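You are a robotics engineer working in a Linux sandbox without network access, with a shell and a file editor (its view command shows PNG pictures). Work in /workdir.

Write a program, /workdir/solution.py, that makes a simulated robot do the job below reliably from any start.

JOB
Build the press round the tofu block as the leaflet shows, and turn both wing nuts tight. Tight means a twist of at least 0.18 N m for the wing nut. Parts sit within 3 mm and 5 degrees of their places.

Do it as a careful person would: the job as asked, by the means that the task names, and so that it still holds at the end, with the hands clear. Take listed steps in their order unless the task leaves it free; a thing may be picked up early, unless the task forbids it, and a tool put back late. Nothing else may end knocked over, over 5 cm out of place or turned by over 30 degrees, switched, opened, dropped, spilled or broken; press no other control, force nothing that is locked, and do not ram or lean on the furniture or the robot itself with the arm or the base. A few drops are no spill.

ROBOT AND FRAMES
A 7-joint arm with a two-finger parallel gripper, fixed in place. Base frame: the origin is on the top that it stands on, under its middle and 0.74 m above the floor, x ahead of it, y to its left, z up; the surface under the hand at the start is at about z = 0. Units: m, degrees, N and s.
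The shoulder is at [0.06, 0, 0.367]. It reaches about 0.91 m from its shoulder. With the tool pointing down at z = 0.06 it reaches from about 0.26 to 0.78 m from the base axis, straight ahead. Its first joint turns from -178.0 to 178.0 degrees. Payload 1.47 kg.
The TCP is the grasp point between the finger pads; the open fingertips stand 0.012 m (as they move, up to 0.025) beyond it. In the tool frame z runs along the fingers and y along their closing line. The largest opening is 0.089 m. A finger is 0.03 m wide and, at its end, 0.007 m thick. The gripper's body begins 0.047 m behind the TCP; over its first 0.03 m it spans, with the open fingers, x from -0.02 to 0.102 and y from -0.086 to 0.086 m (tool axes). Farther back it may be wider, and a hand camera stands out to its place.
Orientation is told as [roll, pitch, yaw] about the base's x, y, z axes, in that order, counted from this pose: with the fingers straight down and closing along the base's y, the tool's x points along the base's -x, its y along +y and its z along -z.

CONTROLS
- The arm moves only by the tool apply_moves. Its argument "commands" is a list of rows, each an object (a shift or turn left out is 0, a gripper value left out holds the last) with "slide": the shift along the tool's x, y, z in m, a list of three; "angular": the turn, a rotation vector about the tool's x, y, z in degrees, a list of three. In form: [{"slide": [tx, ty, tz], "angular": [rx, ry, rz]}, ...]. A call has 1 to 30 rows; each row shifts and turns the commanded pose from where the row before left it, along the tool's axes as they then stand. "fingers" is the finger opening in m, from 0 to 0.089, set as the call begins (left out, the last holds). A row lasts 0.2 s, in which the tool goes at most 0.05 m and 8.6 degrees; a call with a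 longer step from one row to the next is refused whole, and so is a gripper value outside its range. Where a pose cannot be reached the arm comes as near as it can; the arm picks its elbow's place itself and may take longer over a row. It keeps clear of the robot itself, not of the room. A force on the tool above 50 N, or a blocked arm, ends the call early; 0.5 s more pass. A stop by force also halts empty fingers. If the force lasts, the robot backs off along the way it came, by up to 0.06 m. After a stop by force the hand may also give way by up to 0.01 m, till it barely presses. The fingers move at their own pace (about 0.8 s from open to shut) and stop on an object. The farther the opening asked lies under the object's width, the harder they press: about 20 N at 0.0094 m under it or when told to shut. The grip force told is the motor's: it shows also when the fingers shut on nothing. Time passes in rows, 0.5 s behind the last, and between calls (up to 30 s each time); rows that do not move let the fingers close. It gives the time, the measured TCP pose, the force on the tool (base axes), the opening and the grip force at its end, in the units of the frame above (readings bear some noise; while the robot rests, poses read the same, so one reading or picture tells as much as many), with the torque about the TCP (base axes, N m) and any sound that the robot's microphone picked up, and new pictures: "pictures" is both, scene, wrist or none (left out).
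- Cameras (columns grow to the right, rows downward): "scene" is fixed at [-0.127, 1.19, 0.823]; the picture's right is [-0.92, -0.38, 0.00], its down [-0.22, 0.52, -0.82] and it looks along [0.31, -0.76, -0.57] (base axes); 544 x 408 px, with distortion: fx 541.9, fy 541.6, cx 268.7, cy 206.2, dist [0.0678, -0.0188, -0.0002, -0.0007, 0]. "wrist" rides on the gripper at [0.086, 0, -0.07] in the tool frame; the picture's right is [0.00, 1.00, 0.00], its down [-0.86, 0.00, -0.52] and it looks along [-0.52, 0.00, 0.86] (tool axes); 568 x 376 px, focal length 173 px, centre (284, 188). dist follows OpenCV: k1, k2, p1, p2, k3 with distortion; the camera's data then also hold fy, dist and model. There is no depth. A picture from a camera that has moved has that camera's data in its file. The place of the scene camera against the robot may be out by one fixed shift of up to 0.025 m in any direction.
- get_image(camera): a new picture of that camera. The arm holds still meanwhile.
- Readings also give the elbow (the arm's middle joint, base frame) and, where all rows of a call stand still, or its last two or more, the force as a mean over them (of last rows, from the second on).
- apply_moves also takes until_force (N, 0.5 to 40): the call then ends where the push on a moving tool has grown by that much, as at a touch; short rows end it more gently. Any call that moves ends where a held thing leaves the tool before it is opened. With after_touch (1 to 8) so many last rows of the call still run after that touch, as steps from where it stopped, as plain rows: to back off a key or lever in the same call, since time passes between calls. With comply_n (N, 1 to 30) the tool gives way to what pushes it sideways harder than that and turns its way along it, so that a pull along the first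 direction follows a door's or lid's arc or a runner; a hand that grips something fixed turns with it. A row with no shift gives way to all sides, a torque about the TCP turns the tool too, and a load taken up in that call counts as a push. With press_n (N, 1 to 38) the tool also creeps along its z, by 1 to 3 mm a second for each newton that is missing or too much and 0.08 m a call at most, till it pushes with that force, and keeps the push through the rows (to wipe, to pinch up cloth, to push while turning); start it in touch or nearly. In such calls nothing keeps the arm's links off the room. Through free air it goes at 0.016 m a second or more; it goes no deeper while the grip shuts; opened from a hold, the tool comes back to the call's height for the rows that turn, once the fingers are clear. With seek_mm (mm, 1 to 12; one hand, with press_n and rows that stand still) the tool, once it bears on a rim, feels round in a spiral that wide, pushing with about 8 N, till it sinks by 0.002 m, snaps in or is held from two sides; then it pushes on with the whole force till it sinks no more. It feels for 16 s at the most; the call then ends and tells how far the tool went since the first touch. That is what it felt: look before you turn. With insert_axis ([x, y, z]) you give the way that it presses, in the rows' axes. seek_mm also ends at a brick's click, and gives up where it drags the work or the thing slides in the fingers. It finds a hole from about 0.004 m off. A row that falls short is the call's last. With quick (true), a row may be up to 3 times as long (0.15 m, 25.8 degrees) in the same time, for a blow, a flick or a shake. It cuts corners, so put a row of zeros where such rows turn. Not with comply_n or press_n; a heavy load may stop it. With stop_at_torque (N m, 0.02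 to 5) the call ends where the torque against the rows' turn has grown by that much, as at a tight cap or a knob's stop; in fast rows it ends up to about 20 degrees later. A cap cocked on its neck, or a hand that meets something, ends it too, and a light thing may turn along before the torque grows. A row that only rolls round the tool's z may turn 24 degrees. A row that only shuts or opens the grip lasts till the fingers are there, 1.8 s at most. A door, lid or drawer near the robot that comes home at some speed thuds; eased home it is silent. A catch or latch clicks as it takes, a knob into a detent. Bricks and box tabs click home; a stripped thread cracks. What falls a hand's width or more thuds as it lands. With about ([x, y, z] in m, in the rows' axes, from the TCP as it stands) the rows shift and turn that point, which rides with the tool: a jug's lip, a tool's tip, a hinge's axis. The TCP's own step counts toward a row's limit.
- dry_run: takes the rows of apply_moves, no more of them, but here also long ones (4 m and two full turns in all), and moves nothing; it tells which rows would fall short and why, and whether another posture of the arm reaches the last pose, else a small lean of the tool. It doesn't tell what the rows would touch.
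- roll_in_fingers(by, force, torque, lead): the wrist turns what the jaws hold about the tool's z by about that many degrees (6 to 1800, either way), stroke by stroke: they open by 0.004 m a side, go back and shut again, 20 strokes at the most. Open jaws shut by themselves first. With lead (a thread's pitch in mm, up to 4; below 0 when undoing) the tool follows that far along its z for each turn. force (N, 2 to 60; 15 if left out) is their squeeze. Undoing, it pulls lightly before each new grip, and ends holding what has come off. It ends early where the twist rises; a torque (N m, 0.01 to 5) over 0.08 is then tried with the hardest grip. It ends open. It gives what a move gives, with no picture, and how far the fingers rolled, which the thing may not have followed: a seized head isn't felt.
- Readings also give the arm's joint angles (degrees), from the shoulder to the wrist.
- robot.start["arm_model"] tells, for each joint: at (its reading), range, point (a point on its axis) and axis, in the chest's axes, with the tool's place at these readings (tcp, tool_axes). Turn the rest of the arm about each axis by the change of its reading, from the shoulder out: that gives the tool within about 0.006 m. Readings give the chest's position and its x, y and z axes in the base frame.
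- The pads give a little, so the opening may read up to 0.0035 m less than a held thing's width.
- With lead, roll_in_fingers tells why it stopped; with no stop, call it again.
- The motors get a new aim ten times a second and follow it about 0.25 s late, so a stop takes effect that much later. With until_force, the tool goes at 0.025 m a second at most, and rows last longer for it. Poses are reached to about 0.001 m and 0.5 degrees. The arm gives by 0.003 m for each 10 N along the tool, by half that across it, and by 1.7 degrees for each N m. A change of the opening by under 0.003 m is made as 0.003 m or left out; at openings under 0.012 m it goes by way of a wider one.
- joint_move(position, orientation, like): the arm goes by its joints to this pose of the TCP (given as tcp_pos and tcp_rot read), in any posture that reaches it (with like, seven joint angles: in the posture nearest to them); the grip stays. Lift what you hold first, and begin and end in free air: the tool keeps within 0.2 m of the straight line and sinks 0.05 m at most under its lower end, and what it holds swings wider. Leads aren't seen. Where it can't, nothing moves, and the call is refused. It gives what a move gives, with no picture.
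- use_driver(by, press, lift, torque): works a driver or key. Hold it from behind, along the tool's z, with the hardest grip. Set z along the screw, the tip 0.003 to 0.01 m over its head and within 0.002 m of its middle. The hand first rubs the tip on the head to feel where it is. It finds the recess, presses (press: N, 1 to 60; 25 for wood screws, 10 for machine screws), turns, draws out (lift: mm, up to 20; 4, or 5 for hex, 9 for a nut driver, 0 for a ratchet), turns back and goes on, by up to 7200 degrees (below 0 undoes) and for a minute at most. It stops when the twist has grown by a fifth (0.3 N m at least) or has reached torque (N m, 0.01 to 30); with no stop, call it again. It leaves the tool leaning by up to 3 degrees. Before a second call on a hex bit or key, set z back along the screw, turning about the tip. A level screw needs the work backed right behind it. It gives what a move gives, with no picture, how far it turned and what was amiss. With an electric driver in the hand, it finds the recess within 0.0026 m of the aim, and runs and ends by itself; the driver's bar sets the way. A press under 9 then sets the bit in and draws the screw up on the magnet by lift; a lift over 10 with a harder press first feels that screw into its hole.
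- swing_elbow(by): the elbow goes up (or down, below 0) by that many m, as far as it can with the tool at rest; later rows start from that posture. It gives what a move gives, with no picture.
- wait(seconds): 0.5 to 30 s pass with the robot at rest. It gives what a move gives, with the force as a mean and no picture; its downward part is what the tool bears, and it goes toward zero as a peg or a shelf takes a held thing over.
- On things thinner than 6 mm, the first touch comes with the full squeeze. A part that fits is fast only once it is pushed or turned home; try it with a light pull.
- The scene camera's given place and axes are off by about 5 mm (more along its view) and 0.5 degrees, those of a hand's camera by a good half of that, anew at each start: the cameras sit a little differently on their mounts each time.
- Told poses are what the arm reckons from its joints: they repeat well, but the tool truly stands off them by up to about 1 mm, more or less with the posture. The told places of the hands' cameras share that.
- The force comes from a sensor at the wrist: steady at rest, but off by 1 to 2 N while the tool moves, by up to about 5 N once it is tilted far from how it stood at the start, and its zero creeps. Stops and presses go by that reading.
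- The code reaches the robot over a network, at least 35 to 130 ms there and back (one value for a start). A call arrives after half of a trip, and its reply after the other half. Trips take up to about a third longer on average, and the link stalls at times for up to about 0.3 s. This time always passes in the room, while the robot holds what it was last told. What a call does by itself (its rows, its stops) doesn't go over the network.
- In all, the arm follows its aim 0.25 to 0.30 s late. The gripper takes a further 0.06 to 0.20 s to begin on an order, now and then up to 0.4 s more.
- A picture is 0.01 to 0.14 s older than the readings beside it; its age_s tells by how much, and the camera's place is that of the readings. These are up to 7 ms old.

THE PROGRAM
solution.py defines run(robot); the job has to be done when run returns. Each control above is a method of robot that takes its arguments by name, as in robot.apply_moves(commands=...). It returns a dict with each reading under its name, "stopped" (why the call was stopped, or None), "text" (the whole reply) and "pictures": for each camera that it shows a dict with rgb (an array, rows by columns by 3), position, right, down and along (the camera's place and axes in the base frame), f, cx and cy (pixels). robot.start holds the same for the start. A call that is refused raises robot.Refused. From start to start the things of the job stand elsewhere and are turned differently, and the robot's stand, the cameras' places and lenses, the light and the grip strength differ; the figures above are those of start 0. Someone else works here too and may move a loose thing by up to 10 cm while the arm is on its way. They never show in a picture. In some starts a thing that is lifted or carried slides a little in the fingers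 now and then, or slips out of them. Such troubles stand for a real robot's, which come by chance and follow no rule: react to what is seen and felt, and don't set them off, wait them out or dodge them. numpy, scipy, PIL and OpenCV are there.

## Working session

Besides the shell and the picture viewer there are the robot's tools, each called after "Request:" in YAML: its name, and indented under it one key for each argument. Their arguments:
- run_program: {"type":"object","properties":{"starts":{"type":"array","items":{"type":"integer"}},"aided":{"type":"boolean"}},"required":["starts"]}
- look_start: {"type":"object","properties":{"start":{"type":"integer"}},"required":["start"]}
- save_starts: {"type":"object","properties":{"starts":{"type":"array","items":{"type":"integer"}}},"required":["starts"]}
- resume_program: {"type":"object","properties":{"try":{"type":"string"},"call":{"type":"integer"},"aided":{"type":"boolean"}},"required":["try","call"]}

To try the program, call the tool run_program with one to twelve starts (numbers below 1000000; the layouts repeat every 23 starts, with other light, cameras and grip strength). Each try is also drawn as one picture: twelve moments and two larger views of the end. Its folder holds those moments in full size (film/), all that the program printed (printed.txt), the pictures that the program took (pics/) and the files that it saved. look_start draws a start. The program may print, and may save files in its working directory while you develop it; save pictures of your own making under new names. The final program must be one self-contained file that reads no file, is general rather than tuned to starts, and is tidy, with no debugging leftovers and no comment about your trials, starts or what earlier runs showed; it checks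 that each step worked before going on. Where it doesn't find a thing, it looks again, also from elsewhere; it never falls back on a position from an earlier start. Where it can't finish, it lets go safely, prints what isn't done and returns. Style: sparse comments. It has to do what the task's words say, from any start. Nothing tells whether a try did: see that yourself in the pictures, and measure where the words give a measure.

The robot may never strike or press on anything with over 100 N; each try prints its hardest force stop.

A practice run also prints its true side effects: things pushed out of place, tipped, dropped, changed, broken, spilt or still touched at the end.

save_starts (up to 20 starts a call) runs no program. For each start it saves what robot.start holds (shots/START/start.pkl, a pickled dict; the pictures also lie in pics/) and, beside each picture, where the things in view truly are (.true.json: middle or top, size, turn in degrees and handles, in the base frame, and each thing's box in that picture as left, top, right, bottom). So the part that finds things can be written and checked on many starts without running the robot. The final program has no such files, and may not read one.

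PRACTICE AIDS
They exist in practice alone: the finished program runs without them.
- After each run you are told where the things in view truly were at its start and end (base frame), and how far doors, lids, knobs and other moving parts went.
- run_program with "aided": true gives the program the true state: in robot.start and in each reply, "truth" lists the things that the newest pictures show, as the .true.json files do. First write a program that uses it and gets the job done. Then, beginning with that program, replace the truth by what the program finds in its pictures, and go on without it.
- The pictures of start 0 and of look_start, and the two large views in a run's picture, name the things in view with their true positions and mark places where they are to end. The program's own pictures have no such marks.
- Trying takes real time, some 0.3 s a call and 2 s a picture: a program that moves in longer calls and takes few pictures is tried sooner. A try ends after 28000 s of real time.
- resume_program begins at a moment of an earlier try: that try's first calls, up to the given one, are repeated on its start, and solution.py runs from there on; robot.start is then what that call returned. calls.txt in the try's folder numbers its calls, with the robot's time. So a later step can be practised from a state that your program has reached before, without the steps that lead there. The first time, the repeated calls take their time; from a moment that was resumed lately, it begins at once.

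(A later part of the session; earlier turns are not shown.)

```bash
cd /workdir; cat src/h_build.py
```

```text
# ---------------------------------------------------------------- building

ENTRY = {TOFU: 8, LONG_SIDE: 8, SHORT_SIDE: 54, LID: 18, BAR: 36, COLLAR: 20, NUT: 8}  # mm over the seat
HOME = {LONG_SIDE: 3.5, SHORT_SIDE: 13}
TOFU_SQUEEZE = 3.6  # N
THREAD_PITCH = 1.25 * MM
THREAD_START, WING_GRIP, CLEAR_OF_WINGS = 149.7 * MM, 4.2 * MM, 54 * MM
TIGHT = 0.3  # N m, with a margin over the 0.18 asked for


class Builder(Scout):
    def __init__(self, robot):
        super().__init__(robot)
        self.held = self.grasp = self.in_hand = None
        self.target, self.mishaps, self.as_planned = self.arm.pose, [], True

    def room(self):
        return Room(self.bench, self.held) if self.held else super().room()

    def outline(self):
        load = [self.in_hand(self.held.kind.surface[::5])] if self.held else []
        return np.vstack([super().outline(), *load])

    def planner(self, thing):
        return Planner(self.bench, thing, self.mishaps)

    def approach(self, thing, planner):
        """Brings the fingers over a part, looking at it from two heights. Returns the grasp."""
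        arm, views, looks, last = self.arm, [], 0, None

        def bias(tool):
            return last.angle(tool) / 20 + last.distance(tool) / 0.03 if last else 0

        while len(views) < 7:
            if len(views) < 4:
                grasp = planner.first_move(thing.pose, bias)[1]
            if grasp is None:
                raise Lost(f"the {thing.kind.name} can't be gripped where it lies")
            tool = self.target = thing.pose @ grasp.tool
            if looks and (tool.angle(last) > 16 or tool.distance(last) > 0.012):
                looks = 0
            if looks == 2:
                return grasp
            tips = tool(finger_skin(round(grasp.opening / MM)))[:, 2].min()
            level_with_top, last = tool.shifted(way_out(tool) * (thing.top - tips)), tool
            if looks:
                arm.move(level_with_top.shifted(0.012 * Z), 5 * MM, until_force=6)
            else:
                self.travel(self.aloft(level_with_top), level_with_top, tool)
                arm.move(level_with_top.shifted(0.06 * Z), 0.02, fingers=grasp.opening)
            views, looks = views + [self.look()], looks + 1
            self.recognise(thing, views[-3:])
        raise Lost(f"the {thing.kind.name} can't be made out")

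    def reach_for(self, thing, grasp):
        """Lowers the fingers to a part. Where they are to end at the floor, they feel for it."""
        arm, tool = self.arm, thing.pose @ grasp.tool
        height = (arm.aim.p - tool.p) @ way_out(tool)
        arm.move(tool.shifted(way_out(tool) * (height - 6 * MM)), 5 * MM, fingers=grasp.opening)
        tips = tool(finger_skin(round(grasp.width / MM)))
        clearance = (tips[:, 2] - self.bench.floor(tips, -2 * MM)).min()
        if clearance > 2 * MM:
            arm.line(tool, 2 * MM, until_force=4)
        elif arm.line(tool.shifted(MM * Z), 2 * MM, until_force=4):
            arm.shift(-7 * MM * Z, 0.7 * MM, until_force=3)
            arm.shift(Z * (fingertip(grasp.width) - fingertip(grasp.opening) + max(clearance, 0) - 0.5 * MM))
        if arm.pose.distance(tool) > 3 * MM:
            raise Failed(f"the fingers didn't get down to the {thing.kind.name}")

    def push(self, thing, shove):
        start = self.arm.pose
        self.arm.shift(shove.stroke, 3 * MM, until_force=5)
        thing.pose = thing.pose.shifted(0.7 * (self.arm.pose.p - start.p))
        self.arm.shift(-8 * MM * unit(shove.stroke), 3 * MM, until_force=5)
        self.recover(thing)

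    def take(self, thing, grasp):
        arm, kind = self.arm, thing.kind
        if kind is TOFU:
            self.squeeze_gently(grasp.width)
        else:
            arm.grip(grasp.width - 0.014)
        if arm.opening > grasp.width + 5 * MM:
            arm.grip(grasp.opening)
            raise Failed(f"the fingers didn't shut on the {kind.name}")
        self.held, self.in_hand = thing, arm.pose.inv() @ thing.pose
        self.grasp, self.as_planned = grasp, kind is TOFU or arm.opening > grasp.width - 5 * MM
        if not arm.shift(0.016 * Z, 4 * MM, until_force=15) and arm.force[2] < -10:
            self.release()
            raise Failed(f"the {kind.name} doesn't come up")
        self.inspect_grip(self.look())

    def squeeze_gently(self, width):
        for step in range(5):
            self.arm.rest(5, fingers=min(width + 1.8 * MM, WIDE_OPEN) - 3.1 * MM * step)
            squeeze = self.arm.squeeze
            self.arm.rest(2)
            if step > 1 and (squeeze + self.arm.squeeze) / 2 > TOFU_SQUEEZE:
                break

    def holding(self):
        return bool(self.held) and self.arm.squeeze > 1 and self.arm.opening > 2 * MM

    def inspect_grip(self, view):
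        """Finds how the held part sits between the pads."""
        thing, tool = self.held, self.arm.pose
        if not self.holding():
            raise Lost(f"the {thing.kind.name} isn't in the fingers")
        thing.pose = tool @ self.in_hand
        pose, score = fit_in_hand(*thing, view)
        if score > SURE and thing.kind is not TOFU:
            thing.pose, self.in_hand = pose, tool.inv() @ pose
        return score

    def present_grasp(self):
        width, direct = self.arm.opening, self.grasp.direct and self.as_planned
        return Grasp(self.in_hand.inv(), width / MM, (self.grasp.opening - width) / MM, 0, direct)

    def release(self):
        self.held.pose, self.held = self.arm.pose @ self.in_hand, None
        self.arm.grip(self.grasp.opening)

    def withdraw(self):
        self.arm.shift(0.035 * way_out(self.arm.aim), 0.01)

    def let_go(self):
        self.release()
        self.withdraw()

    def put_down(self):
        """Leaves the held part on the bench, so that it can be taken in a better way."""
        arm, thing = self.arm, self.held
        put, rest = self.planner(thing).stop(self.present_grasp(), arm.pose @ self.in_hand)
        tool = self.target = put @ self.in_hand.inv()
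        self.travel(tool.shifted(0.04 * Z), tool, level=LOW)
        self.inspect_grip(self.look())
        if thing.kind not in RIGHTS_ITSELF:
            arm.move((put @ self.in_hand.inv()).shifted(0.025 * Z))
        self.lower()
        self.let_go()
        thing.pose = rest

    def lower(self):
        pose = self.arm.pose @ self.in_hand
        drop = pose(self.held.kind.corners)[:, 2].min() - self.bench.floor(pose.p)
        if self.arm.shift((4 * MM - drop) * Z, 3 * MM, until_force=4):
            self.arm.shift(-9 * MM * Z, 0.7 * MM, until_force=2.5)

    def aim_at(self, seat, height):
        """The tool's pose that holds the part at a height over its seat."""
        return (self.bench.base.pose @ seat).shifted(height * Z) @ self.in_hand.inv()

    def carry(self, seat):
        kind = self.held.kind
        home = self.target = self.aim_at(seat, 0)
        above = self.aloft(self.aim_at(seat, ENTRY[kind] * MM + 0.03), LOW)
        self.travel(above, *(half_turn(home) if kind is NUT else [home]), inertia=1.5 if kind is TOFU else 0.1,
                    level=LOW)

    def come_close(self, seat):
        if self.arm.aim.angle(self.aim_at(seat, 0)) > 25:
            self.travel(self.aloft(self.aim_at(seat, 0)), self.aim_at(seat, 0))
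        self.arm.move(self.aim_at(seat, 0).at_height(self.arm.aim.p[2] - 0.01), 0.02)
        self.arm.move(self.aim_at(seat, (ENTRY[self.held.kind] + 7) * MM), 5 * MM, until_force=5)

    def line_up(self, seat, least=0.58):
        """Brings the held part to just over the place where it meets the press, looking at both on the way."""
        for step in self.carry, self.come_close:
            step(seat)
            view = self.look()
            self.inspect_grip(view)
            if self.track_base(view, [self.held]) < least:
                self.search_base()
                return self.line_up(seat, 0)

    def height_over(self, seat):
        return self.arm.pose.p[2] - self.aim_at(seat, 0).p[2]

    def touch_down(self, seat):
        """Lowers the held part toward its seat till it bears on something."""
        for level, stride in (ENTRY[self.held.kind] - 3, 0.8), (3, 1.5), (-8, 0.8):
            drop = self.height_over(seat) - level * MM
            if drop > 0 and not self.arm.shift(-drop * Z, stride * MM, until_force=3.5):
                break

    def insert(self, seat):
        """Lowers the held part into its seat, feeling round for the way in where it meets a rim."""
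        arm, kind = self.arm, self.held.kind
        arm.move(self.aim_at(seat, max(self.height_over(seat), (ENTRY[kind] + 3) * MM)), 2 * MM)
        for _ in range(5):
            self.touch_down(seat)
            if kind in (TOFU, NUT) or self.height_over(seat) < HOME.get(kind, 8) * MM:
                return
            arm.press_down(6, seek_mm=4)
            if self.height_over(seat) < HOME.get(kind, 8) * MM:
                return
        raise Failed(f"the {kind.name} didn't go in")

    def confirm(self, thing, seat):
        """Checks from the pictures that a part sits in its place."""
        bench, views = self.bench, []
        for side in None, 70, -70:
            views.append(self.look_at(thing.pose.p, side, 0.22) if side else self.look())
            if side:
                self.track_base(views[-1], [thing])
            score, pose = bench.fit_in_seat(thing.kind, seat, views, thing)
            if score > 0.4 and bench.seats_under(Thing(thing.kind, pose)) and pose.p[2] < seat.p[2] + 2.5 * MM:
                thing.pose = pose
                bench.loose.remove(thing)
                bench.seated.append(thing)
                return score
        raise Failed(f"the {thing.kind.name} doesn't sit right")

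    def start_thread(self):
        """Gives the held nut a quarter turn, pulls on it to feel that the thread has taken, and lets it go."""
        arm, nut = self.arm, self.held
        arm.follow(helix(arm.aim, (arm.pose @ self.in_hand).p, 90, 10), press_n=3)
        arm.aim = arm.pose
        if arm.shift(3 * MM * Z, 0.3 * MM, until_force=2.5) or not self.holding():
            raise Failed("the wing nut didn't take the thread")
        self.release()
        nut.pose = nut.pose.at_height(THREAD_START)

    def screw_down(self, nut, side):
        """Turns a started nut down its stud by the flats of its wings till it is tight.

        Each half turn begins with the camera toward the heading side."""
        arm, done = self.arm, (side - heading(nut.pose.x) + 20) % 180 - 20
        start = pointing_down(nut.pose.p + (WING_GRIP + fingertip(0)) * Z, side - done)
        for _ in range(20):
            arm.follow(helix(arm.aim, start.p, -((heading(start.x) - heading(arm.aim.x) + 170) % 360 - 170), 20, 0))
            arm.move(start, 0.01)
            arm.grip(0)
            if arm.opening > 8 * MM:
                start = start.shifted(1.5 * MM * Z)
            elif not arm.follow(helix(start, start.p, 180 - done, 4), stop_at_torque=0.08) and self.tighten():
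                nut.pose = Pose(nut.pose.p, turn(Z, heading(arm.pose.x)))
                return arm.grip(CLEAR_OF_WINGS)
            else:
                done = (side - heading(arm.aim.x) + 20) % 180 - 20
                start = pointing_down(arm.aim.p, side - done)
            drag = arm.force
            arm.grip(CLEAR_OF_WINGS)
            start = start.shifted((drag - arm.force) * [1, 1, 0] * 0.07 * MM)
        raise Failed("the wing nut doesn't come tight")

    def tighten(self):
        arm = self.arm
        for _ in range(22):
            arm.follow([arm.aim @ Pose(R=turn(Z, 2))])
            twist = arm.torque[2]
            arm.rest(1)
            if min(twist, arm.torque[2]) > TIGHT:
                return True
        return False

    def recover(self, thing):
        """Frees the hand after a mishap, and finds out what has become of the part."""
        if self.holding():
            return self.put_down()
        spots = [thing.pose.p]
        if self.held:
            self.release()
            spots = [thing.pose.p + 0.04 * unit(spots[0] - thing.pose.p), (spots[0] + thing.pose.p) / 2]
        self.rise()
        self.arm.grip(WIDE_OPEN)
        if thing in self.bench.loose:
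            self.bench.loose.remove(thing)
        for spot in spots:
            if self.bench.missing(thing.kind):
                self.look_round(spot)

    def awkwardness(self, thing):
        cost, off_base = self.planner(thing).first_move(thing.pose)[0], self.bench.floor(thing.pose.p) < 0.02
        return cost == np.inf, off_base, cost + 5 * thing.pose.distance(self.bench.base.pose)

    def finish(self, thing, seat, side):
        if thing.kind is NUT:
            self.screw_down(thing, side)
        self.withdraw()
        self.confirm(thing, seat)

    def attempt(self, thing):
        """Takes a part to its seat, or else to a place where it can be taken in a better way."""
        planner = self.planner(thing)
        if self.bench.seats_under(thing):
            grasp = upright_grasps(thing.kind)[0]
            seat = planner.best_seat(grasp)[1]
            home = self.target = self.bench.base.pose @ seat @ grasp.tool
            self.travel(self.aloft(home), *half_turn(home) * (thing.kind is NUT))
            self.arm.grip(CLEAR_OF_WINGS)
            return self.finish(thing, seat, heading(home.x))
        grasp = self.approach(thing, planner)
        self.reach_for(thing, grasp)
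        if isinstance(grasp, Shove):
            return self.push(thing, grasp)
        self.take(thing, grasp)
        grasp = self.present_grasp()
        cost, seat = planner.best_seat(grasp) if grasp.direct else (np.inf, None)
        if cost == np.inf:
            return self.put_down()
        self.line_up(seat)
        self.insert(seat)
        side = heading(self.arm.aim.x)
        if thing.kind is NUT:
            self.start_thread()
        else:
            self.release()
        self.finish(thing, seat, side)

    def mount_part(self, kind):
        thing = None
        for _ in range(16):
            parts = self.find(kind)
            thing = thing if thing in parts else min(parts, key=self.awkwardness)
            for step in self.attempt, self.recover, self.recover:
                try:
                    step(thing)
                    break
                except Failed as trouble:
                    print(f"Trying again: {trouble}.")
                    self.mishaps += [self.target] * (step == self.attempt)
            if thing in self.bench.seated:
                return
            if self.held:
                break
        raise Failed(f"the {kind.name} couldn't be fitted")


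def helix(tool, axis, angle, step, pitch=THREAD_PITCH):
    """The way of a tool that turns a right-handed nut down an upright axis."""
    angles = np.linspace(0, angle, int(abs(angle) / step) + 2)[1:]
    return [tool.turned(turn(-Z, a), axis).shifted(-pitch * a / 360 * Z) for a in angles]


def half_turn(tool):
    return [tool @ Pose(R=turn(Z, angle)) for angle in (0, 90, 180)]


def run(robot):
    builder = Builder(robot)
    try:
        builder.survey()
        while builder.bench.parts_left():
            builder.mount_part(builder.bench.parts_left()[0])
        print("The press is built and both wing nuts are tight.")
    except Failed as trouble:
        left = builder.bench.parts_left() if builder.bench else SEATS
        print(f"Stopped: {trouble}. Not done: {', '.join(kind.name for kind in left)}.")
        if builder.holding():
            builder.lower()
            builder.let_go()
    with contextlib.suppress(Failed):
        builder.rise()
```

```bash
cd /workdir; cat mk.sh ed.sh; cat dev/trace.py; cat dev/v.py dev/st.py; cat dev/rep.py; cat dev/sm.sh dev/lg.sh; cat dev/rs.py; ls dev
```

```text
#!/bin/bash
cd /workdir; if [ $# -eq 0 ]; then cat src/*.py > solution.py; else cat src/*.py dev/common.py "$@" > solution.py; fi; python3 -c "exec(open('solution.py').read())"
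#!/bin/bash
cd /workdir; cat > tmp/ed.py; PYTHONPATH=dev python3 -c "from sub import *; exec(open('tmp/ed.py').read())"

import time as _t, traceback as _tb
_N0=[0]; _B=[None]; _V=[]; _depth=[0]
def _fmt(a):
    if isinstance(a,Pose): return show(a)
    if isinstance(a,Thing): return f'{getattr(a.kind,"name","?")} {show(a.pose)}'
    if isinstance(a,Kind): return a.name
    if isinstance(a,(float,np.floating)): return f'{a:.4g}'
    if isinstance(a,(int,str,bool,np.ndarray,np.bool_,type(None))): return str(a)
    if isinstance(a,tuple): return '('+', '.join(map(_fmt,a))+')'
    return '.'
_N={'tofu':'tofu block','lid':'press lid','bar':'press bar','collar':'black collar','wing nut':'wing nut','long side':'long mould side','short side':'short mould side','base':'tofu press base'}
_LAST={}
def _tr(th):
    T=[t for t in _LAST.get('truth') or [] if t['name']==_N.get(th.kind.name)]
    if not T: return ''
    t=min(T,key=lambda t:np.linalg.norm(th.pose.p-t['centre']))
    return f" TRUE d {((th.pose.p-t['centre'])*1000).round(1)} yaw {t['yaw']} tilt {t['tilt']}"
def _wrap(cls,name):
    f=getattr(cls,name)
    def g(self,*a,**k):
        _B[0]=self; ind=' '*_depth[0]; short=name in('recognise','inspect_grip','confirm','track_base')
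        if not short: log(ind+'>',name,*[_fmt(x) for x in a],f'call {_LAST["n"]}')
        if name in('mount_part','insert','screw_down','line_up','take','put_down','tighten','approach','recover','inspect_press'): _S[(_LAST['n'],name)]=_full(self,a)
        _depth[0]+=1
        try: r=f(self,*a,**k)
        except Exception as e: log(ind+'!',name,repr(e)[:200]); raise
        finally: _depth[0]-=1
        if name in('recognise',): log(ind+'=',name,_fmt(r),_fmt(a[0]),_tr(a[0]),f'v{len(_V)-1}')
        if name=='confirm': log(ind+'=',name,_fmt(r),show(self.bench.base.pose.inv()@a[0].pose),_tr(a[0]),f'v{len(_V)-1}')
        if name=='inspect_grip': log(ind+'=',name,_fmt(r),'vs grasp',show(self.grasp.tool@self.in_hand),_tr(self.held),f'v{len(_V)-1}')
        if name in('search_base','track_base'): log(ind+'=',name,_fmt(r),show(self.bench.base.pose),_tr(self.bench.base))
        if name in('survey_boards','look_round'):
            for t in self.bench.loose: log(ind+'   ',_fmt(t))
        if _V and name in('recognise','inspect_grip','track_base','confirm'): _V[-1]['after']=_state(self)
        return r
    setattr(cls,name,g)
_S={}
_KN={id(v):k for k,v in globals().items() if isinstance(v,Solid)}
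def _pp(p): return p and (p.p.tolist(),p.R.tolist())
def _full(s,a):
    b=s.bench; L=lambda ts:[(_KN[id(t.kind)],_pp(t.pose)) for t in ts]; g=s.grasp
    return dict(base=_pp(b.base.pose),boards=L(b.boards),fixtures=L(b.fixtures),loose=L(b.loose),seated=L(b.seated),mount=_pp(s.mount),aim=_pp(s.arm.aim),
        held=b.loose.index(s.held) if s.held in b.loose else None,in_hand=_pp(s.in_hand),grasp=g and (_pp(g.tool),float(g.width),float(g.opening),bool(g.direct)),seat=[_pp(x) for x in a if isinstance(x,Pose)])
def _restore(s,d):
    L=lambda ts:[Thing(globals()[k],Pose(*p)) for k,p in ts]; b=s.bench=Bench(Pose(*d['base']))
    b.boards,b.fixtures,b.loose,b.seated=L(d['boards']),L(d['fixtures']),L(d['loose']),L(d['seated']); s.mount=Pose(*d['mount']); s.arm.aim=Pose(*d['aim'])
    if d['held'] is not None:
        s.held=b.loose[d['held']]; s.in_hand=Pose(*d['in_hand']); t,w,o,n=d['grasp']; s.grasp=Grasp(Pose(*t),w/MM,(o-w)/MM,0,n)
    _B[0]=s
    return [Pose(*p) for p in d['seat']]
def _state(s): return s.bench and [(t.kind.name,t.pose.p,t.pose.R,t is getattr(s,'held',None)) for t in [s.bench.base]+s.bench.loose+s.bench.seated]
for _c in (Scout,)+tuple(Builder.__mro__[:-2]):
    for _n in list(_c.__dict__):
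        if callable(_c.__dict__[_n]) and _n not in('__init__','risk','planner','look','rise','room','outline','hand','carry','come_close','finish','aloft','aim_at','check_grip','awkwardness','holding','height_over','release','withdraw','touch_down','parts_left','present_grasp'): _wrap(_c,_n)
_look=Scout.look
def _lk(s):
    v=_look(s); h=getattr(s,'in_hand',None)
    _V.append(dict(png=cv2.imencode('.png',v.rgb)[1],f=v.focal,c=v.middle+0.5,cam=(v.camera.p,v.camera.R),tool=(v.tool.p,v.tool.R),w=v.opening,before=_state(s),in_hand=h and (h.p,h.R),truth=_LAST.get('truth'))); return v
Scout.look=_lk
class _R:
    def __init__(s,r): s.r=r; s.start=r.start; s.Refused=r.Refused; _LAST['n']=_N0[0]
    def __getattr__(s,n):
        def f(**k):
            _LAST['n']+=1
            try: r=getattr(s.r,n)(**k)
            except s.Refused as e: _LAST['n']-=1; log('   refused',n,e,np.round(k.get('like',0))); raise
            if n=='get_image': _LAST['truth']=r.get('truth')
            if n=='joint_move': log(' '*_depth[0]+'  j',_LAST['n'],'t',r['clock'],(np.array(r['tcp_pos'])*1000).round(),np.round(k['like']),np.round(np.subtract(r['joint angles'],k['like'])),'w',round(r['gripper_width']*1000,1),'g',r['gripper_force'],(r['stopped'] or '')[:60],*[l for l in r['text'].split('\n') if 'heard' in l])
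            if n=='apply_moves':
                c=k['commands']; o={a:round(float(b),4) if isinstance(b,float) else b for a,b in k.items() if a not in('commands','insert_axis')}
                extra=[l for l in r['text'].split('\n') if 'sound' in l.lower() or 'heard' in l.lower() or 'note' in l.lower() or 'first touch' in l]
                log(' '*_depth[0]+'  m',_LAST['n'],len(c),(np.sum([x['slide'] for x in c],0)*1000).round(1),o,'t',r['clock'],(np.array(r['tcp_pos'])*1000).round(1),r['tcp_rot'],'w',round(r['gripper_width']*1000,1),'g',r['gripper_force'],'F',r['ft_force'],'T',r['ft_torque'],(r['stopped'] or '')[:60],*[l[-32:] if 'first touch' in l else l for l in extra])
            return r
        return f
_run=run
def run(robot):
    t=_t.process_time()
    try: _run(_R(robot))
    except Exception: print(_tb.format_exc()[-900:])
    print('cpu',round(_t.process_time()-t),'pics',len(_V),'clock',_B[0].arm.reply['clock'])
    pickle.dump(_V,open('views.pkl','wb')); pickle.dump(_S,open('states.pkl','wb'))
import sys,glob,pickle,json
exec(''.join(open(f).read() for f in sorted(glob.glob('/workdir/src/*.py'))))
from u import load,loadpic,tile
np.set_printoptions(suppress=True,linewidth=200,precision=4)
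def draw(view,items,scale=3,crop=None,others=(),gamma=0.7):
    im=cv2.resize((255*(view.rgb[:,:,::-1]/255.)**gamma).astype(np.uint8)*1,None,fx=scale,fy=scale,interpolation=cv2.INTER_CUBIC)
    cs,_=cv2.findContours(cv2.resize(view.clear,None,fx=scale,fy=scale),cv2.RETR_LIST,cv2.CHAIN_APPROX_SIMPLE); cv2.drawContours(im,cs,-1,(255,128,0),1)
    allp=[]
    for solid,pose in items:
        e=Edges(view,solid,pose,[o for o in list(items)+list(others) if o[1] is not pose],2)
        for p,a in zip(e.pixels,e.agreement()):
            q=(p+0.5)*scale-0.5; allp.append(q)
            cv2.circle(im,tuple((q*16).astype(int)),20,(0,int(255*a),int(255*(1-a))),-1,cv2.LINE_AA,4)
    if crop and allp:
        c=(np.min(allp,0)+np.max(allp,0))/2; im=cv2.getRectSubPix(im,(crop,crop) if np.isscalar(crop) else crop,tuple(c.round()))
    return im
def show(p): return f"{(p.p*1000).round(1)} rpy {Rotation.from_matrix(p.R).as_euler('xyz',degrees=True).round(1)}"
def data(s):
    return pickle.load(open(sorted(glob.glob(f'/workdir/runs/*_start{s}/data.pkl'))[-1],'rb'))
def told(c):
    U,_,V=np.linalg.svd(np.stack([c['right'],c['down'],c['along']],1)); return Pose(c['position'],U@V)
def cal(s):
    c=pickle.load(open('/workdir/dev/cal.pkl','rb'))[s]; return Pose(c[0],c[1]),Pose(c[2],c[3])
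def views(s,tag,d=None):
    d=d or data(s); B,seat=cal(s)
    return [View(x['pic'],told(x['pic'])@seat,Pose(x['p'],x['R']),x['w']) for x in d['D'] if x['tag'] in ([tag] if isinstance(tag,str) else tag)]
NAMES={'tofu':'tofu block','lid':'press lid','bar':'press bar','collar':'black collar','nut':'wing nut','long side':'long mould side','short side':'short mould side','base':'tofu press base','green':'green board','teal':'teal board','leaflet':'tofu press leaflet'}
BOARDS=[RACK,BOARD]
KINDS={BASE:['tofu press base'],BOARDS[0]:['green board'],BOARDS[1]:['teal board'],LEAFLET:['tofu press leaflet'],TOFU:['tofu block'],LONG_SIDE:['long mould side'],SHORT_SIDE:['short mould side'],LID:['press lid'],BAR:['press bar'],COLLAR:['black collar'],NUT:['wing nut']}
def truths(d,k): return [t for n in KINDS[k] for t in d['truth'][n]]
def err(d,k,P): return min(np.linalg.norm((P.p-t['centre'])[:2]) for t in truths(d,k))*1000
cv2.setNumThreads(1)
from v import *
def states(run): return pickle.load(open(f'/workdir/runs/{run.replace("_","_start")}/states.pkl','rb'))
def bench_of(d):
    L=lambda ts:[Thing(globals()[k],Pose(*p)) for k,p in ts]; b=Bench(Pose(*d['base']))
    b.boards,b.fixtures,b.loose,b.seated=L(d['boards']),L(d['fixtures']),L(d['loose']),L(d['seated']); return b
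def sg(pose,g): return f"{'D' if g.direct else 'i'} w{g.width*1000:.0f} c{g.cost:.1f} slant {angle_between((pose@g.tool).z,-Z):.0f}"
def chain(b,th):
    import time; t=time.time(); pose=th.pose; out=[]
    for _ in range(5):
        P=Planner(b,th); c,g=P.first_move(pose)
        if g is None: out.append('NONE'); break
        if isinstance(g,Shove):
            end=[e for _,x,e in P.shoves(pose) if x.tool.distance(g.tool)+np.abs(x.stroke-g.stroke).sum()<1e-9][0]
            out.append(f'{c:.1f} shove {(g.stroke[:2]*1000).round()} z{((pose@g.tool).p[2]-fingertip(0))*1000:.0f} |'); pose=end; continue
        out.append(f'{c:.1f} '+sg(pose,g))
        if g.direct and P.best_seat(g)[0]<np.inf: break
        try: put,pose=P.stop(g,pose)
        except Failed as e: out.append(str(e)); break
        out.append(f'-> d{put.distance(th.pose)*1000:.0f} tilt {put.tilt:.0f} slant {angle_between((put@g.tool).z,-Z):.0f} j6 {posture(put@g.tool)[0][5]:.0f} |')
    return ' '.join(' '.join(out).replace('. ',' ').replace('.]',']').split())+f' ({time.time()-t:.1f}s)'
"compact report on runs"
import sys,glob,re
for f in sorted(sum([glob.glob(f'/workdir/runs/{r}_*/log.txt') for r in sys.argv[1:]],[]),key=lambda f:(f[14:17],int(re.search(r'start(\d+)',f)[1]))):
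    L=open(f).read().split('\n'); out=[]; n=0; last=''
    for l in L:
        w=l.split()
        if not w: continue
        if w[0] in 'mj' and len(w)>2: n=w[1]
        if l.startswith('> mount_part'): out.append('|'+l[13:15]+n)
        if 'seek_mm' in l: out.append('s' if 'sank' in l else 'S')
        if '> put_down' in l: out.append('p')
        if '> push' in l: out.append('>')
        if 'heard' in l or 'thud' in l: out.append(f'(snd {n})')
        if 'left the tool' in l and 'fingers' not in l and w[0] in 'mj': out.append(f'(left {n})')
        if w[0]=='!' and l.split('(',1)[1]+n!=last: last=l.split('(',1)[1]+n; out.append(f' !{w[1]}@{n} ')
    print(f[14:-8].replace('start',''),''.join(out))
#!/bin/bash
# summary of a run's log
if [[ $1 == *_* ]]; then f=/workdir/runs/${1/_/_start}/log.txt; else f=$(ls /workdir/runs/$1*/log.txt|head -1); fi
grep -v '^ *[mj] ' $f | grep -v '> travel\|> let_go\|> lower\|> look_at\|= track_base\|> line_up\|> take\|> squeeze\|> present' | grep -v '^ \{4,\}[a-z].* rpy'| sed 's/  */ /g; s/\[ /[/g; s/\. / /g; s/\.\]/]/g; s/ \]/]/g' | cut -c1-150
#!/bin/bash
# lg.sh run from to
if [[ $1 == *_* ]]; then f=/workdir/runs/${1/_/_start}/log.txt; else f=$(ls /workdir/runs/$1*/log.txt|head -1); fi
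awk -v a=$2 -v b=$3 '{ if ($1=="m"||$1=="j") n=$2; else if (NF>1 && $(NF-1)=="call") n=$NF; if (n>=a && n<=b) print }' $f | sed "s/^ *//; s/  */ /g; s/, /,/g; s/\[ /[/g; s/\. / /g; s/\.\]/]/g; s/ \]/]/g; s/until_force/uf/; s/'//g; s/: the force on the tool changed.*/ F/; s/ t [0-9.]* / /" | cut -c1-${4:-230}
"rs.py run call [experiment.py]: builds solution.py that resumes from a logged state"
import sys,glob,pickle,os
run,call=sys.argv[1],int(sys.argv[2])
S=pickle.load(open(glob.glob(f'/workdir/runs/{run.replace("_","_start")}{"" if "_" in run else "*"}/states.pkl')[0],'rb'))
keys=[k for k in S if k[0]==call]
if not keys: print(list(S)); sys.exit(1)
t=f"\n_D={S[keys[0]]!r}\n_N0[0]={call}\n"
if len(sys.argv)>3: t+=open(sys.argv[3]).read()+"\ndef _run(robot):\n    b=Builder(robot); exp(b,*_restore(b,_D))\n"
else: t+="Builder.survey=lambda s:_restore(s,_D)\n"
open('/workdir/tmp/rs_.py','w').write(t); os.system('/workdir/mk.sh dev/trace.py tmp/rs_.py'); print(keys)
ba.py
cal.pkl
cal1.npy
common.py
e1.py
e2.py
e3.py
e31.py
e32.py
e33.py
e4.py
e5.py
e6.py
e7.py
e8.py
e9.py
grips.py
k1.py
k2.py
k3.py
k4.py
leaf.py
lg.sh
lib0.py
lib1.py
m1.py
m2.py
moved.py
nuts.pkl
par.sh
rep.py
rs.py
rv.py
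sm.sh
st.py
sub.py
t1.py
t10.py
t11.py
t12.py
t13.py
t14.py
t15.py
t16.py
t17.py
t18.py
t19.py
t2.py
t20.py
t21.py
t22.py
t23.py
t24.py
t25.py
t26.py
t27.py
t28.py
t29.py
t3.py
t30.py
t31.py
t32.py
t33.py
t34.py
t35.py
t36.py
t37.py
t38.py
t39.py
t4.py
t5.py
t6.py
t7.py
t8.py
t9.py
tofu_only.py
trace.py
u.py
v.py
x0.py
```

```bash
cd /workdir; python3 dev/rep.py 038; dev/sm.sh 038_5 | tail -60; cat dev/t39.py dev/t28.py
```

```text
038_0 |to38|lo75|lo100|sh146|sh174|li199|ba225|co255|co279|wi305p(left 326)>p(snd 387)(left 387) !travel@387 p|wi525>(left 554)p(snd 558) !inspect_grip@560 pp
038_3 |to38|lo72(left 85) !inspect_grip@86 |lo120 !approach@124  !approach@133  !approach@139  !approach@144  !approach@149  !approach@154  !approach@162  !approach@168  !approach@173  !approach@178  !approach@183  !approach@191  !approach@197  !approach@205  !approach@211  !approach@216  !mount_part@221 
038_5 |to38|lo70|lo96|sh131S|sh157|li186|ba212s !confirm@241  !approach@249  !approach@255  !approach@267  !approach@273 p !recognise@306  !recognise@325  !inspect_grip@351  !reach_for@374  !recognise@384  !approach@395  !recognise@417  !inspect_grip@440  !recognise@456  !inspect_grip@488  !mount_part@496 
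038_8 |to38|lo73|lo99s|sh122|sh149s|li182|ba208|co232(left 247) !inspect_grip@249 (snd 287)(left 287) !travel@287 |co318s|wi356p(snd 374)(left 374) !travel@374 p|wi515>>p
038_12 |to38|lo83|lo107|sh131|sh158|li185|ba217|co243|co269|wi296p !recognise@326 |wi440> !inspect_grip@473 
038_16 |to38|lo69|lo93|sh119|sh146|li171|ba207s|co235s|co263S|wi299pp|wi469pp
 ! recognise Lost("the bar isn't where it was")
 ! approach Lost("the bar isn't where it was")
 ! attempt Lost("the bar isn't where it was")
 > recover bar [85.4 -477.4 23.3] rpy [81.1 3.4 0.5] call 385
 > look_round [0.0854 -0.4774 0.0233] call 387
 > find bar call 391
 > attempt bar [-29.2 -605.5 100.9] rpy [-36.2 -3.5 2.9] call 391
 > approach bar [-29.2 -605.5 100.9] rpy [-36.2 -3.5 2.9]  call 391
 = recognise 0.3183 bar [-28 -625.2 93.1] rpy [-65 -40.6 33.1] TRUE d [-314 -450.2 85.1] yaw 160.0 tilt 180 v107
 ! approach Lost("the bar can't be gripped where it lies")
 ! attempt Lost("the bar can't be gripped where it lies")
 > recover bar [-28 -625.2 93.1] rpy [-65 -40.6 33.1] call 396
 > look_round [-0.028 -0.6252 0.0931] call 398
 > find bar call 406
 > look_round [0.2865 -0.3184 -0] call 406
 > look_round [0.5912 -0.3118 -0] call 411
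 > attempt bar [604.5 -463.9 38] rpy [57.5 18.2 -10.7] call 415
 > approach bar [604.5 -463.9 38] rpy [57.5 18.2 -10.7]  call 415
 ! recognise Lost("the bar isn't where it was")
 ! approach Lost("the bar isn't where it was")
 ! attempt Lost("the bar isn't where it was")
 > recover bar [604.5 -463.9 38] rpy [57.5 18.2 -10.7] call 418
 > look_round [0.6045 -0.4639 0.038] call 420
 > find bar call 425
 > look_round [0.2865 -0.3184 -0] call 425
 > attempt bar [148.6 -363.2 8] rpy [0 0 90.3] call 429
 > approach bar [148.6 -363.2 8] rpy [0 0 90.3]  call 429
 = recognise 0.3865 bar [147.6 -361.7 8] rpy [0 -0 88.4] TRUE d [-138.4 -186.7 0] yaw 160.0 tilt 180 v119
 = recognise 0.3945 bar [145.6 -361 8] rpy [0 -0 90.7] TRUE d [-140.4 -186 0] yaw 160.0 tilt 180 v120
 > reach_for bar [145.6 -361 8] rpy [0 -0 90.7]  call 434
 ! inspect_grip Lost("the bar isn't in the fingers")
 ! take Lost("the bar isn't in the fingers")
 ! attempt Lost("the bar isn't in the fingers")
 > recover bar [145.6 -361 8] rpy [0 -0 90.7] call 441
 > look_round [0.146 -0.3613 -0.0156] call 444
 > find bar call 448
 > attempt bar [-10 -472 36.1] rpy [70.4 20.3 -6.7] call 448
 > approach bar [-10 -472 36.1] rpy [70.4 20.3 -6.7]  call 448
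 = recognise 0.4047 bar [1.4 -483.8 25.1] rpy [-11.3 2.2 0.2] TRUE d [-284.6 -308.8 17.1] yaw 160.0 tilt 180 v124
 = recognise 0.4115 bar [-0.5 -478.5 27.7] rpy [87.7 -1.4 0.9] TRUE d [-286.5 -303.5 19.7] yaw 160.0 tilt 180 v125
 ! recognise Lost("the bar isn't where it was")
 ! approach Lost("the bar isn't where it was")
 ! attempt Lost("the bar isn't where it was")
 > recover bar [-0.5 -478.5 27.7] rpy [87.7 -1.4 0.9] call 457
 > look_round [-0.0005 -0.4785 0.0277] call 459
 > find bar call 464
 > attempt bar [143.7 -411.1 15.6] rpy [-25.5 1.8 89.6] call 464
 > approach bar [143.7 -411.1 15.6] rpy [-25.5 1.8 89.6]  call 464
 = recognise 0.6516 bar [138.4 -416.7 37.7] rpy [-12.8 -11.2 92.9] TRUE d [-147.6 -241.7 29.7] yaw 160.0 tilt 180 v129
 = recognise 0.3824 bar [135.9 -397.5 26.2] rpy [85.3 -0.1 90.4] TRUE d [-150.1 -222.5 18.2] yaw 160.0 tilt 180 v130
 = recognise 0.3633 bar [144.8 -376.8 8] rpy [-0 0 90.5] TRUE d [-141.2 -201.8 -0] yaw 160.0 tilt 180 v131
 = recognise 0.4391 bar [144.8 -376.9 8] rpy [-0 -0 90.3] TRUE d [-141.2 -201.9 0] yaw 160.0 tilt 180 v132
 = recognise 0.4175 bar [145 -377.1 8] rpy [0 -0 90.4] TRUE d [-141 -202.1 -0] yaw 160.0 tilt 180 v133
 > reach_for bar [145 -377.1 8] rpy [0 -0 90.4]  call 482
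 ! inspect_grip Lost("the bar isn't in the fingers")
 ! take Lost("the bar isn't in the fingers")
 ! attempt Lost("the bar isn't in the fingers")
 > recover bar [145 -377.1 8] rpy [0 -0 90.4] call 489
 > look_round [0.1453 -0.3778 -0.0155] call 492
! mount_part Failed("the bar couldn't be fitted")
from t28 import *
rows={}
for s in range(23):
    d=data(s); b=true_bench(s); V=views(s,['survey','base']+[t for t in set(x['tag'] for x in d['D']) if t.startswith('high')],d); C={}
    for v in V:
        for th in [b.base]+b.loose+b.boards:
            if np.linalg.norm(v.camera.p-th.pose.p)>0.45: continue
            m=cv2.erode(v.covered([th]),np.ones((3,3)))&v.clear&~v.covered([t for t in [b.base]+b.loose if t is not th])
            C.setdefault(th.kind.name+('G' if th.kind is RACK else ''),[]).append(v.colours[m>0])
        if np.linalg.norm(v.camera.p-b.base.pose.p)<0.45:
            for sg in (1,-1):
                m=silhouette(v.clear.shape,[v.project(b.base.pose(box(100,span(sg,105,135),(0,))))])&v.clear&~v.covered([b.base]+b.loose+b.fixtures)
                C.setdefault('table',[]).append(v.colours[m>0])
    rows[s]={k:np.vstack(c) for k,c in C.items()}
pickle.dump(rows,open('../tmp/col.pkl','wb'))
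for s in rows: print(s,*[np.median(rows[s][k],0).round(2) for k in('base','bar','table','board','boardG')])
from st import *
def true_bench(s):
    d=data(s); P=lambda t,z=None:Pose([*t['centre'][:2],t['centre'][2] if z is None else z],turn(Z,t['yaw']))
    b=Bench(P(truths(d,BASE)[0],0))
    b.boards=[Thing(k,P(truths(d,k)[0],0)) for k in BOARDS]
    b.fixtures+=[Thing(HOLDERS,b.boards[0].pose),Thing(LEAFLET,P(truths(d,LEAFLET)[0],0))]
    for k in SEATS:
        for t in truths(d,k):
            p=P(t)
            if t['tilt']>5: p=p@Pose(R=turn(X,t['tilt'])@turn(Z,-20 if k is NUT and t['tilt']>45 else 0))
            b.loose.append(Thing(k,p))
    return b
def edge(b,th):
    pts=th.pose(th.kind.surface); o=[]
    for k,p in b.boards+[b.base]:
        l=np.abs(p.inv()(pts))[:,:2]-k.pieces[0].max(0)[:2]; o.append(np.linalg.norm(np.maximum(l,0),axis=1).min())
    return min(o)*1000
if __name__=='__main__':
  for s in range(23):
    b=true_bench(s); out=[]
    for th in b.loose:
        if th.kind is TOFU:
            c,g=Planner(b,th).best_grasp(th.pose); out.append(f'tofu x{th.pose.p[0]*1000:.0f} c{c:.1f} lean {g and np.degrees(np.arcsin(abs(g.tool.y[2]))):.0f}')
        elif th.kind in(NUT,COLLAR):
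            if th.pose.tilt>5 or edge(b,th)>0: out.append(f"{th.kind.name[-3:]} t{th.pose.tilt:.0f}"+(f" e{edge(b,th):.0f}" if b.floor(th.pose.p)==0 else ''))
        elif th.pose.tilt>1: out.append(f'{th.kind.name} t{th.pose.tilt:.0f}')
    print(s,' | '.join(out))
```

```bash
cd /workdir; dev/lg.sh 038_5 212 250 200 | grep -v '^j\|travel' | head -60; cat dev/rv.py; grep -n 'bar ' runs/038_start5/log.txt | head -3
```

```text
m 212 4 [1.7 0 -35] {} [286.6 -318.1 147.5] [0.1,2.7,-2.3] w 40.1 g 0.1 F [-0.2,0.0,-0.2] T [0.01,-0.03,0.0] 
= confirm 0.692 [0.6 0.4 84.5] rpy [0.5 0 180] TRUE d [-0.6 -0.1 0.5] yaw -2.0 tilt 0 v54
> mount_part bar call 213
> find bar call 213
> attempt bar [-3.7 -384.9 18.1] rpy [0 0 166.3] call 213
> approach bar [-3.7 -384.9 18.1] rpy [0 0 166.3]  call 213
m 214 5 [3 0 -62.2] {} [286.3 -318.5 209.8] [0.2,2.7,-2.3] w 40.1 g 0.1 F [0.3,-0.2,0.0] T [0.05,0.06,0.0] 
m 216 5 [0 0 99.4] {fingers: 0.044} [-4 -384.7 109.8] [0.0,-0.1,166.2] w 44.1 g 0.0 F [-0.3,0.3,-0.1] T [-0.03,-0.04,0.01] 
= recognise 0.7151 bar [-2.8 -385 18] rpy [-0 -0 166.2] TRUE d [-21.8 6 0] yaw 166.0 tilt 0 v55
m 218 10 [0.9 -0.1 48] {uf: 6} [-3 -385.4 61] [0.1,0.0,166.2] w 44.1 g 0.0 F [-0.1,0.1,0.0] T [0.0,-0.02,0.01] 
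= recognise 0.6461 bar [-3.1 -385.3 18.1] rpy [0 -0 166.3] TRUE d [-22.1 5.7 0.1] yaw 166.0 tilt 0 v56
> reach_for bar [-3.1 -385.3 18.1] rpy [0 -0 166.3]  call 219
m 220 2 [-0.2 0.3 6] {fingers: 0.044} [-3 -385.4 55.4] [0.1,0.0,166.2] w 44.1 g 0.1 F [0.0,0.1,-0.3] T [0.0,0.0,0.02] 
m 221 9 [0 0 17.7] {uf: 4} [-3.1 -385.5 37.6] [0.1,0.0,166.2] w 44.1 g 0.1 F [-0.4,0.1,0.2] T [-0.01,-0.05,0.01] 
> take bar [-3.1 -385.3 18.1] rpy [0 -0 166.3]  call 221
m 222 1 [0 0 0] {fingers: 0.016} [-3.2 -385.5 37.7] [0.1,-0.1,166.2] w 30.0 g 26.2 F [0.0,0.1,0.6] T [-0.08,-0.27,-0.01] 
m 223 5 [0 0 -16] {uf: 15} [-3.1 -385.6 54.2] [0.1,-0.1,166.2] w 30.0 g 25.6 F [-0.3,0.1,-0.8] T [-0.01,-0.02,0.01] 
= inspect_grip 0.7037 vs grasp [6.8 0.2 -0.8] rpy [-0 -0.4 0.2] TRUE d [-28.8 6.8 -0.2] yaw 166.0 tilt 0 v57
> line_up [0 0 112] rpy [0 0 0] call 224
m 225 5 [0 0 -75.5] {} [-3.4 -385.2 129.9] [0.1,-0.1,166.2] w 30.0 g 25.8 F [0.0,0.1,-1.0] T [0.0,0.01,0.01] 
= inspect_grip 0.6584 vs grasp [6.3 0.1 -0.3] rpy [-0 -0.3 0.2] TRUE d [-28.9 1.3 -0.4] yaw 178.0 tilt 0 v58
= track_base 0.7282 [285.6 -318.3 -0] rpy [0 -0 177.9] TRUE d [-0.4 0.7 -70] yaw 178.0 tilt 0
m 228 1 [-0.9 -0.3 10] {} [291.2 -318.8 188.5] [0.1,0.4,177.7] w 30.0 g 26.3 F [-0.2,0.0,-0.9] T [0.01,0.01,0.01] 
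m 229 3 [-0.1 0 13.5] {uf: 5} [291.5 -318.3 174.8] [0.2,0.4,177.7] w 30.0 g 25.7 F [0.0,0.1,-0.8] T [0.0,0.02,0.01] 
= inspect_grip 0.5919 vs grasp [2.4 -0.2 -0.4] rpy [0 0.5 0.3] TRUE d [-25.8 1.9 -0.3] yaw 178.0 tilt 0 v59
= track_base 0.6986 [284.9 -318.3 -0] rpy [0 -0 177.9] TRUE d [-1.1 0.7 -70] yaw 178.0 tilt 0
> insert [0 0 112] rpy [0 0 0] call 230
m 231 3 [-4.2 0.3 0.2] {} [287.6 -318.8 174.4] [0.1,-0.4,177.8] w 30.0 g 26.2 F [0.1,0.1,-0.8] T [0.0,0.04,0.01] 
m 232 12 [0.1 0 9.3] {uf: 3.5} [287.7 -319.2 167] [0.1,0.1,177.9] w 30.0 g 25.9 F [-1.0,0.3,2.0] T [0.03,-0.25,0.04] 
m 233 22 [0.3 0 31.9] {uf: 3.5} [288.4 -318.1 142.2] [0.2,0.3,178.0] w 30.0 g 25.8 F [2.3,-0.5,-0.8] T [-0.02,-0.04,0.05] stopped in row 20 F
m 234 2 [0 0 0] {press_n: 6,seek_mm: 4} [288.4 -317.1 135.7] [-0.5,0.6,176.5] w 30.0 g 25.8 F [0.9,0.0,2.6] T [-0.01,0.05,0.02] stopped in row 2: it sank and bears again,or is held from t st touch: [0
m 235 1 [0 0 0] {fingers: 0.044} [288.5 -317.2 135.2] [-0.5,0.6,176.5] w 44.1 g 0.1 F [0.0,0.0,-0.2] T [0.0,0.01,0.0] 
m 236 4 [0.4 0 -35] {} [288.7 -317.8 170.2] [-0.4,0.6,176.5] w 44.1 g 0.0 F [0.0,0.0,-0.4] T [0.01,0.0,0.01] 
> look_at [0.2862 -0.3166 0.1156] 70 0.22 call 237
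m 238 3 [0.4 -0.3 -38.1] {} [288.3 -317.1 208.6] [-0.4,0.6,176.5] w 44.1 g 0.1 F [0.0,0.1,-0.1] T [-0.01,0.0,0.0] 
= track_base 0.5572 [285.6 -318.5 -0] rpy [0 -0 177.8] TRUE d [-0.4 0.5 -70] yaw 178.0 tilt 0
> look_at [0.2862 -0.3166 0.1156] -70 0.22 call 240
= track_base 0.6593 [286.5 -318.4 -0] rpy [0 -0 178] TRUE d [0.5 0.6 -70] yaw 178.0 tilt 0
! confirm Failed("the bar doesnt sit right")
! attempt Failed("the bar doesnt sit right")
> recover bar [286.2 -316.6 115.6] rpy [-0.5 1.1 176.8] call 242
m 243 1 [0 0 0] {fingers: 0.089} [309.2 -268.3 220] [0.0,-0.3,55.7] w 88.3 g 0.1 F [-0.1,0.0,-0.3] T [0.0,-0.02,0.01] 
> look_round [0.2862 -0.3166 0.1156] call 243
> look_at [0.2862 -0.3166 0.1156] -80 call 243
> look_at [0.2862 -0.3166 0.1156] 80 call 245
collar [65.7 -276.4 16] rpy [-0 0 -3.9]
collar [-156.4 -313.9 16] rpy [0 0 -1.3]
wing nut [-198.8 -351.7 10.2] rpy [86.7 -19.4 3.1]
wing nut [-87.6 -488.8 11] rpy [-0 0 -0.6]
bar [416.3 -322 8] rpy [-0 0 177.4]
> find bar call 247
> attempt bar [416.3 -322 8] rpy [-0 0 177.4] call 247
> approach bar [416.3 -322 8] rpy [-0 0 177.4]  call 247
m 249 5 [0 0 97.5] {fingers: 0.04} [470.3 -324.7 99.8] [0.0,0.2,177.4] w 39.5 g 0.0 F [0.0,0.0,0.2] T [0.0,0.0,0.01] 
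= recognise 0.3604 bar [415.6 -346 15] rpy [90 0 90.3] TRUE d [105.6 -27 -112] yaw 176.0 tilt 16 v65
! approach Lost("the bar cant be gripped where it lies")
! attempt Lost("the bar cant be gripped where it lies")
> recover bar [415.6 -346 15] rpy [90 0 90.3] call 250
from v import *
BYNAME={k.name:k for k in list(SEATS)+[BASE]}
def rviews(run): return pickle.load(open(sorted(glob.glob(f'/workdir/runs/{run}*/views.pkl'))[0] if '_' not in run else f'/workdir/runs/{run.replace("_","_start")}/views.pkl','rb'))
def mk(x): return View(dict(rgb=cv2.imdecode(x['png'],1),f=x['f'],cx=x['c'][0],cy=x['c'][1]),Pose(*x['cam']),Pose(*x['tool']),x['w'])
def items(x,key='after'): return [(BYNAME[n],Pose(p,R)) for n,p,R,h in x.get(key) or x['before'] or []]
if __name__=='__main__':
    ims=[]; sc=float(sys.argv[1])
    for a in sys.argv[2:]:
        if not a.lstrip('-').isdigit() or a.startswith('0') and len(a)>1: V=rviews(a); continue
        x=V[abs(int(a))]; im=draw(mk(x),[] if a[0]=='-' else items(x),sc); cv2.putText(im,a,(3,18),0,0.6,(0,0,255),2); ims.append(im)
    cv2.imwrite('/workdir/tmp/n.png',tile(ims,1 if len(ims)==1 else 2 if len(ims)<=4 or sc>1 else 3))
53:     bar [  -3.7 -384.9   18.1] rpy [  0.    0.  166.3]
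321:> mount_part bar call 213
322: > find bar call 213
```

```bash
cd /workdir/dev; python3 rv.py 1.3 038_5 -55 55 -56 -57
```

```text
(no output)
```

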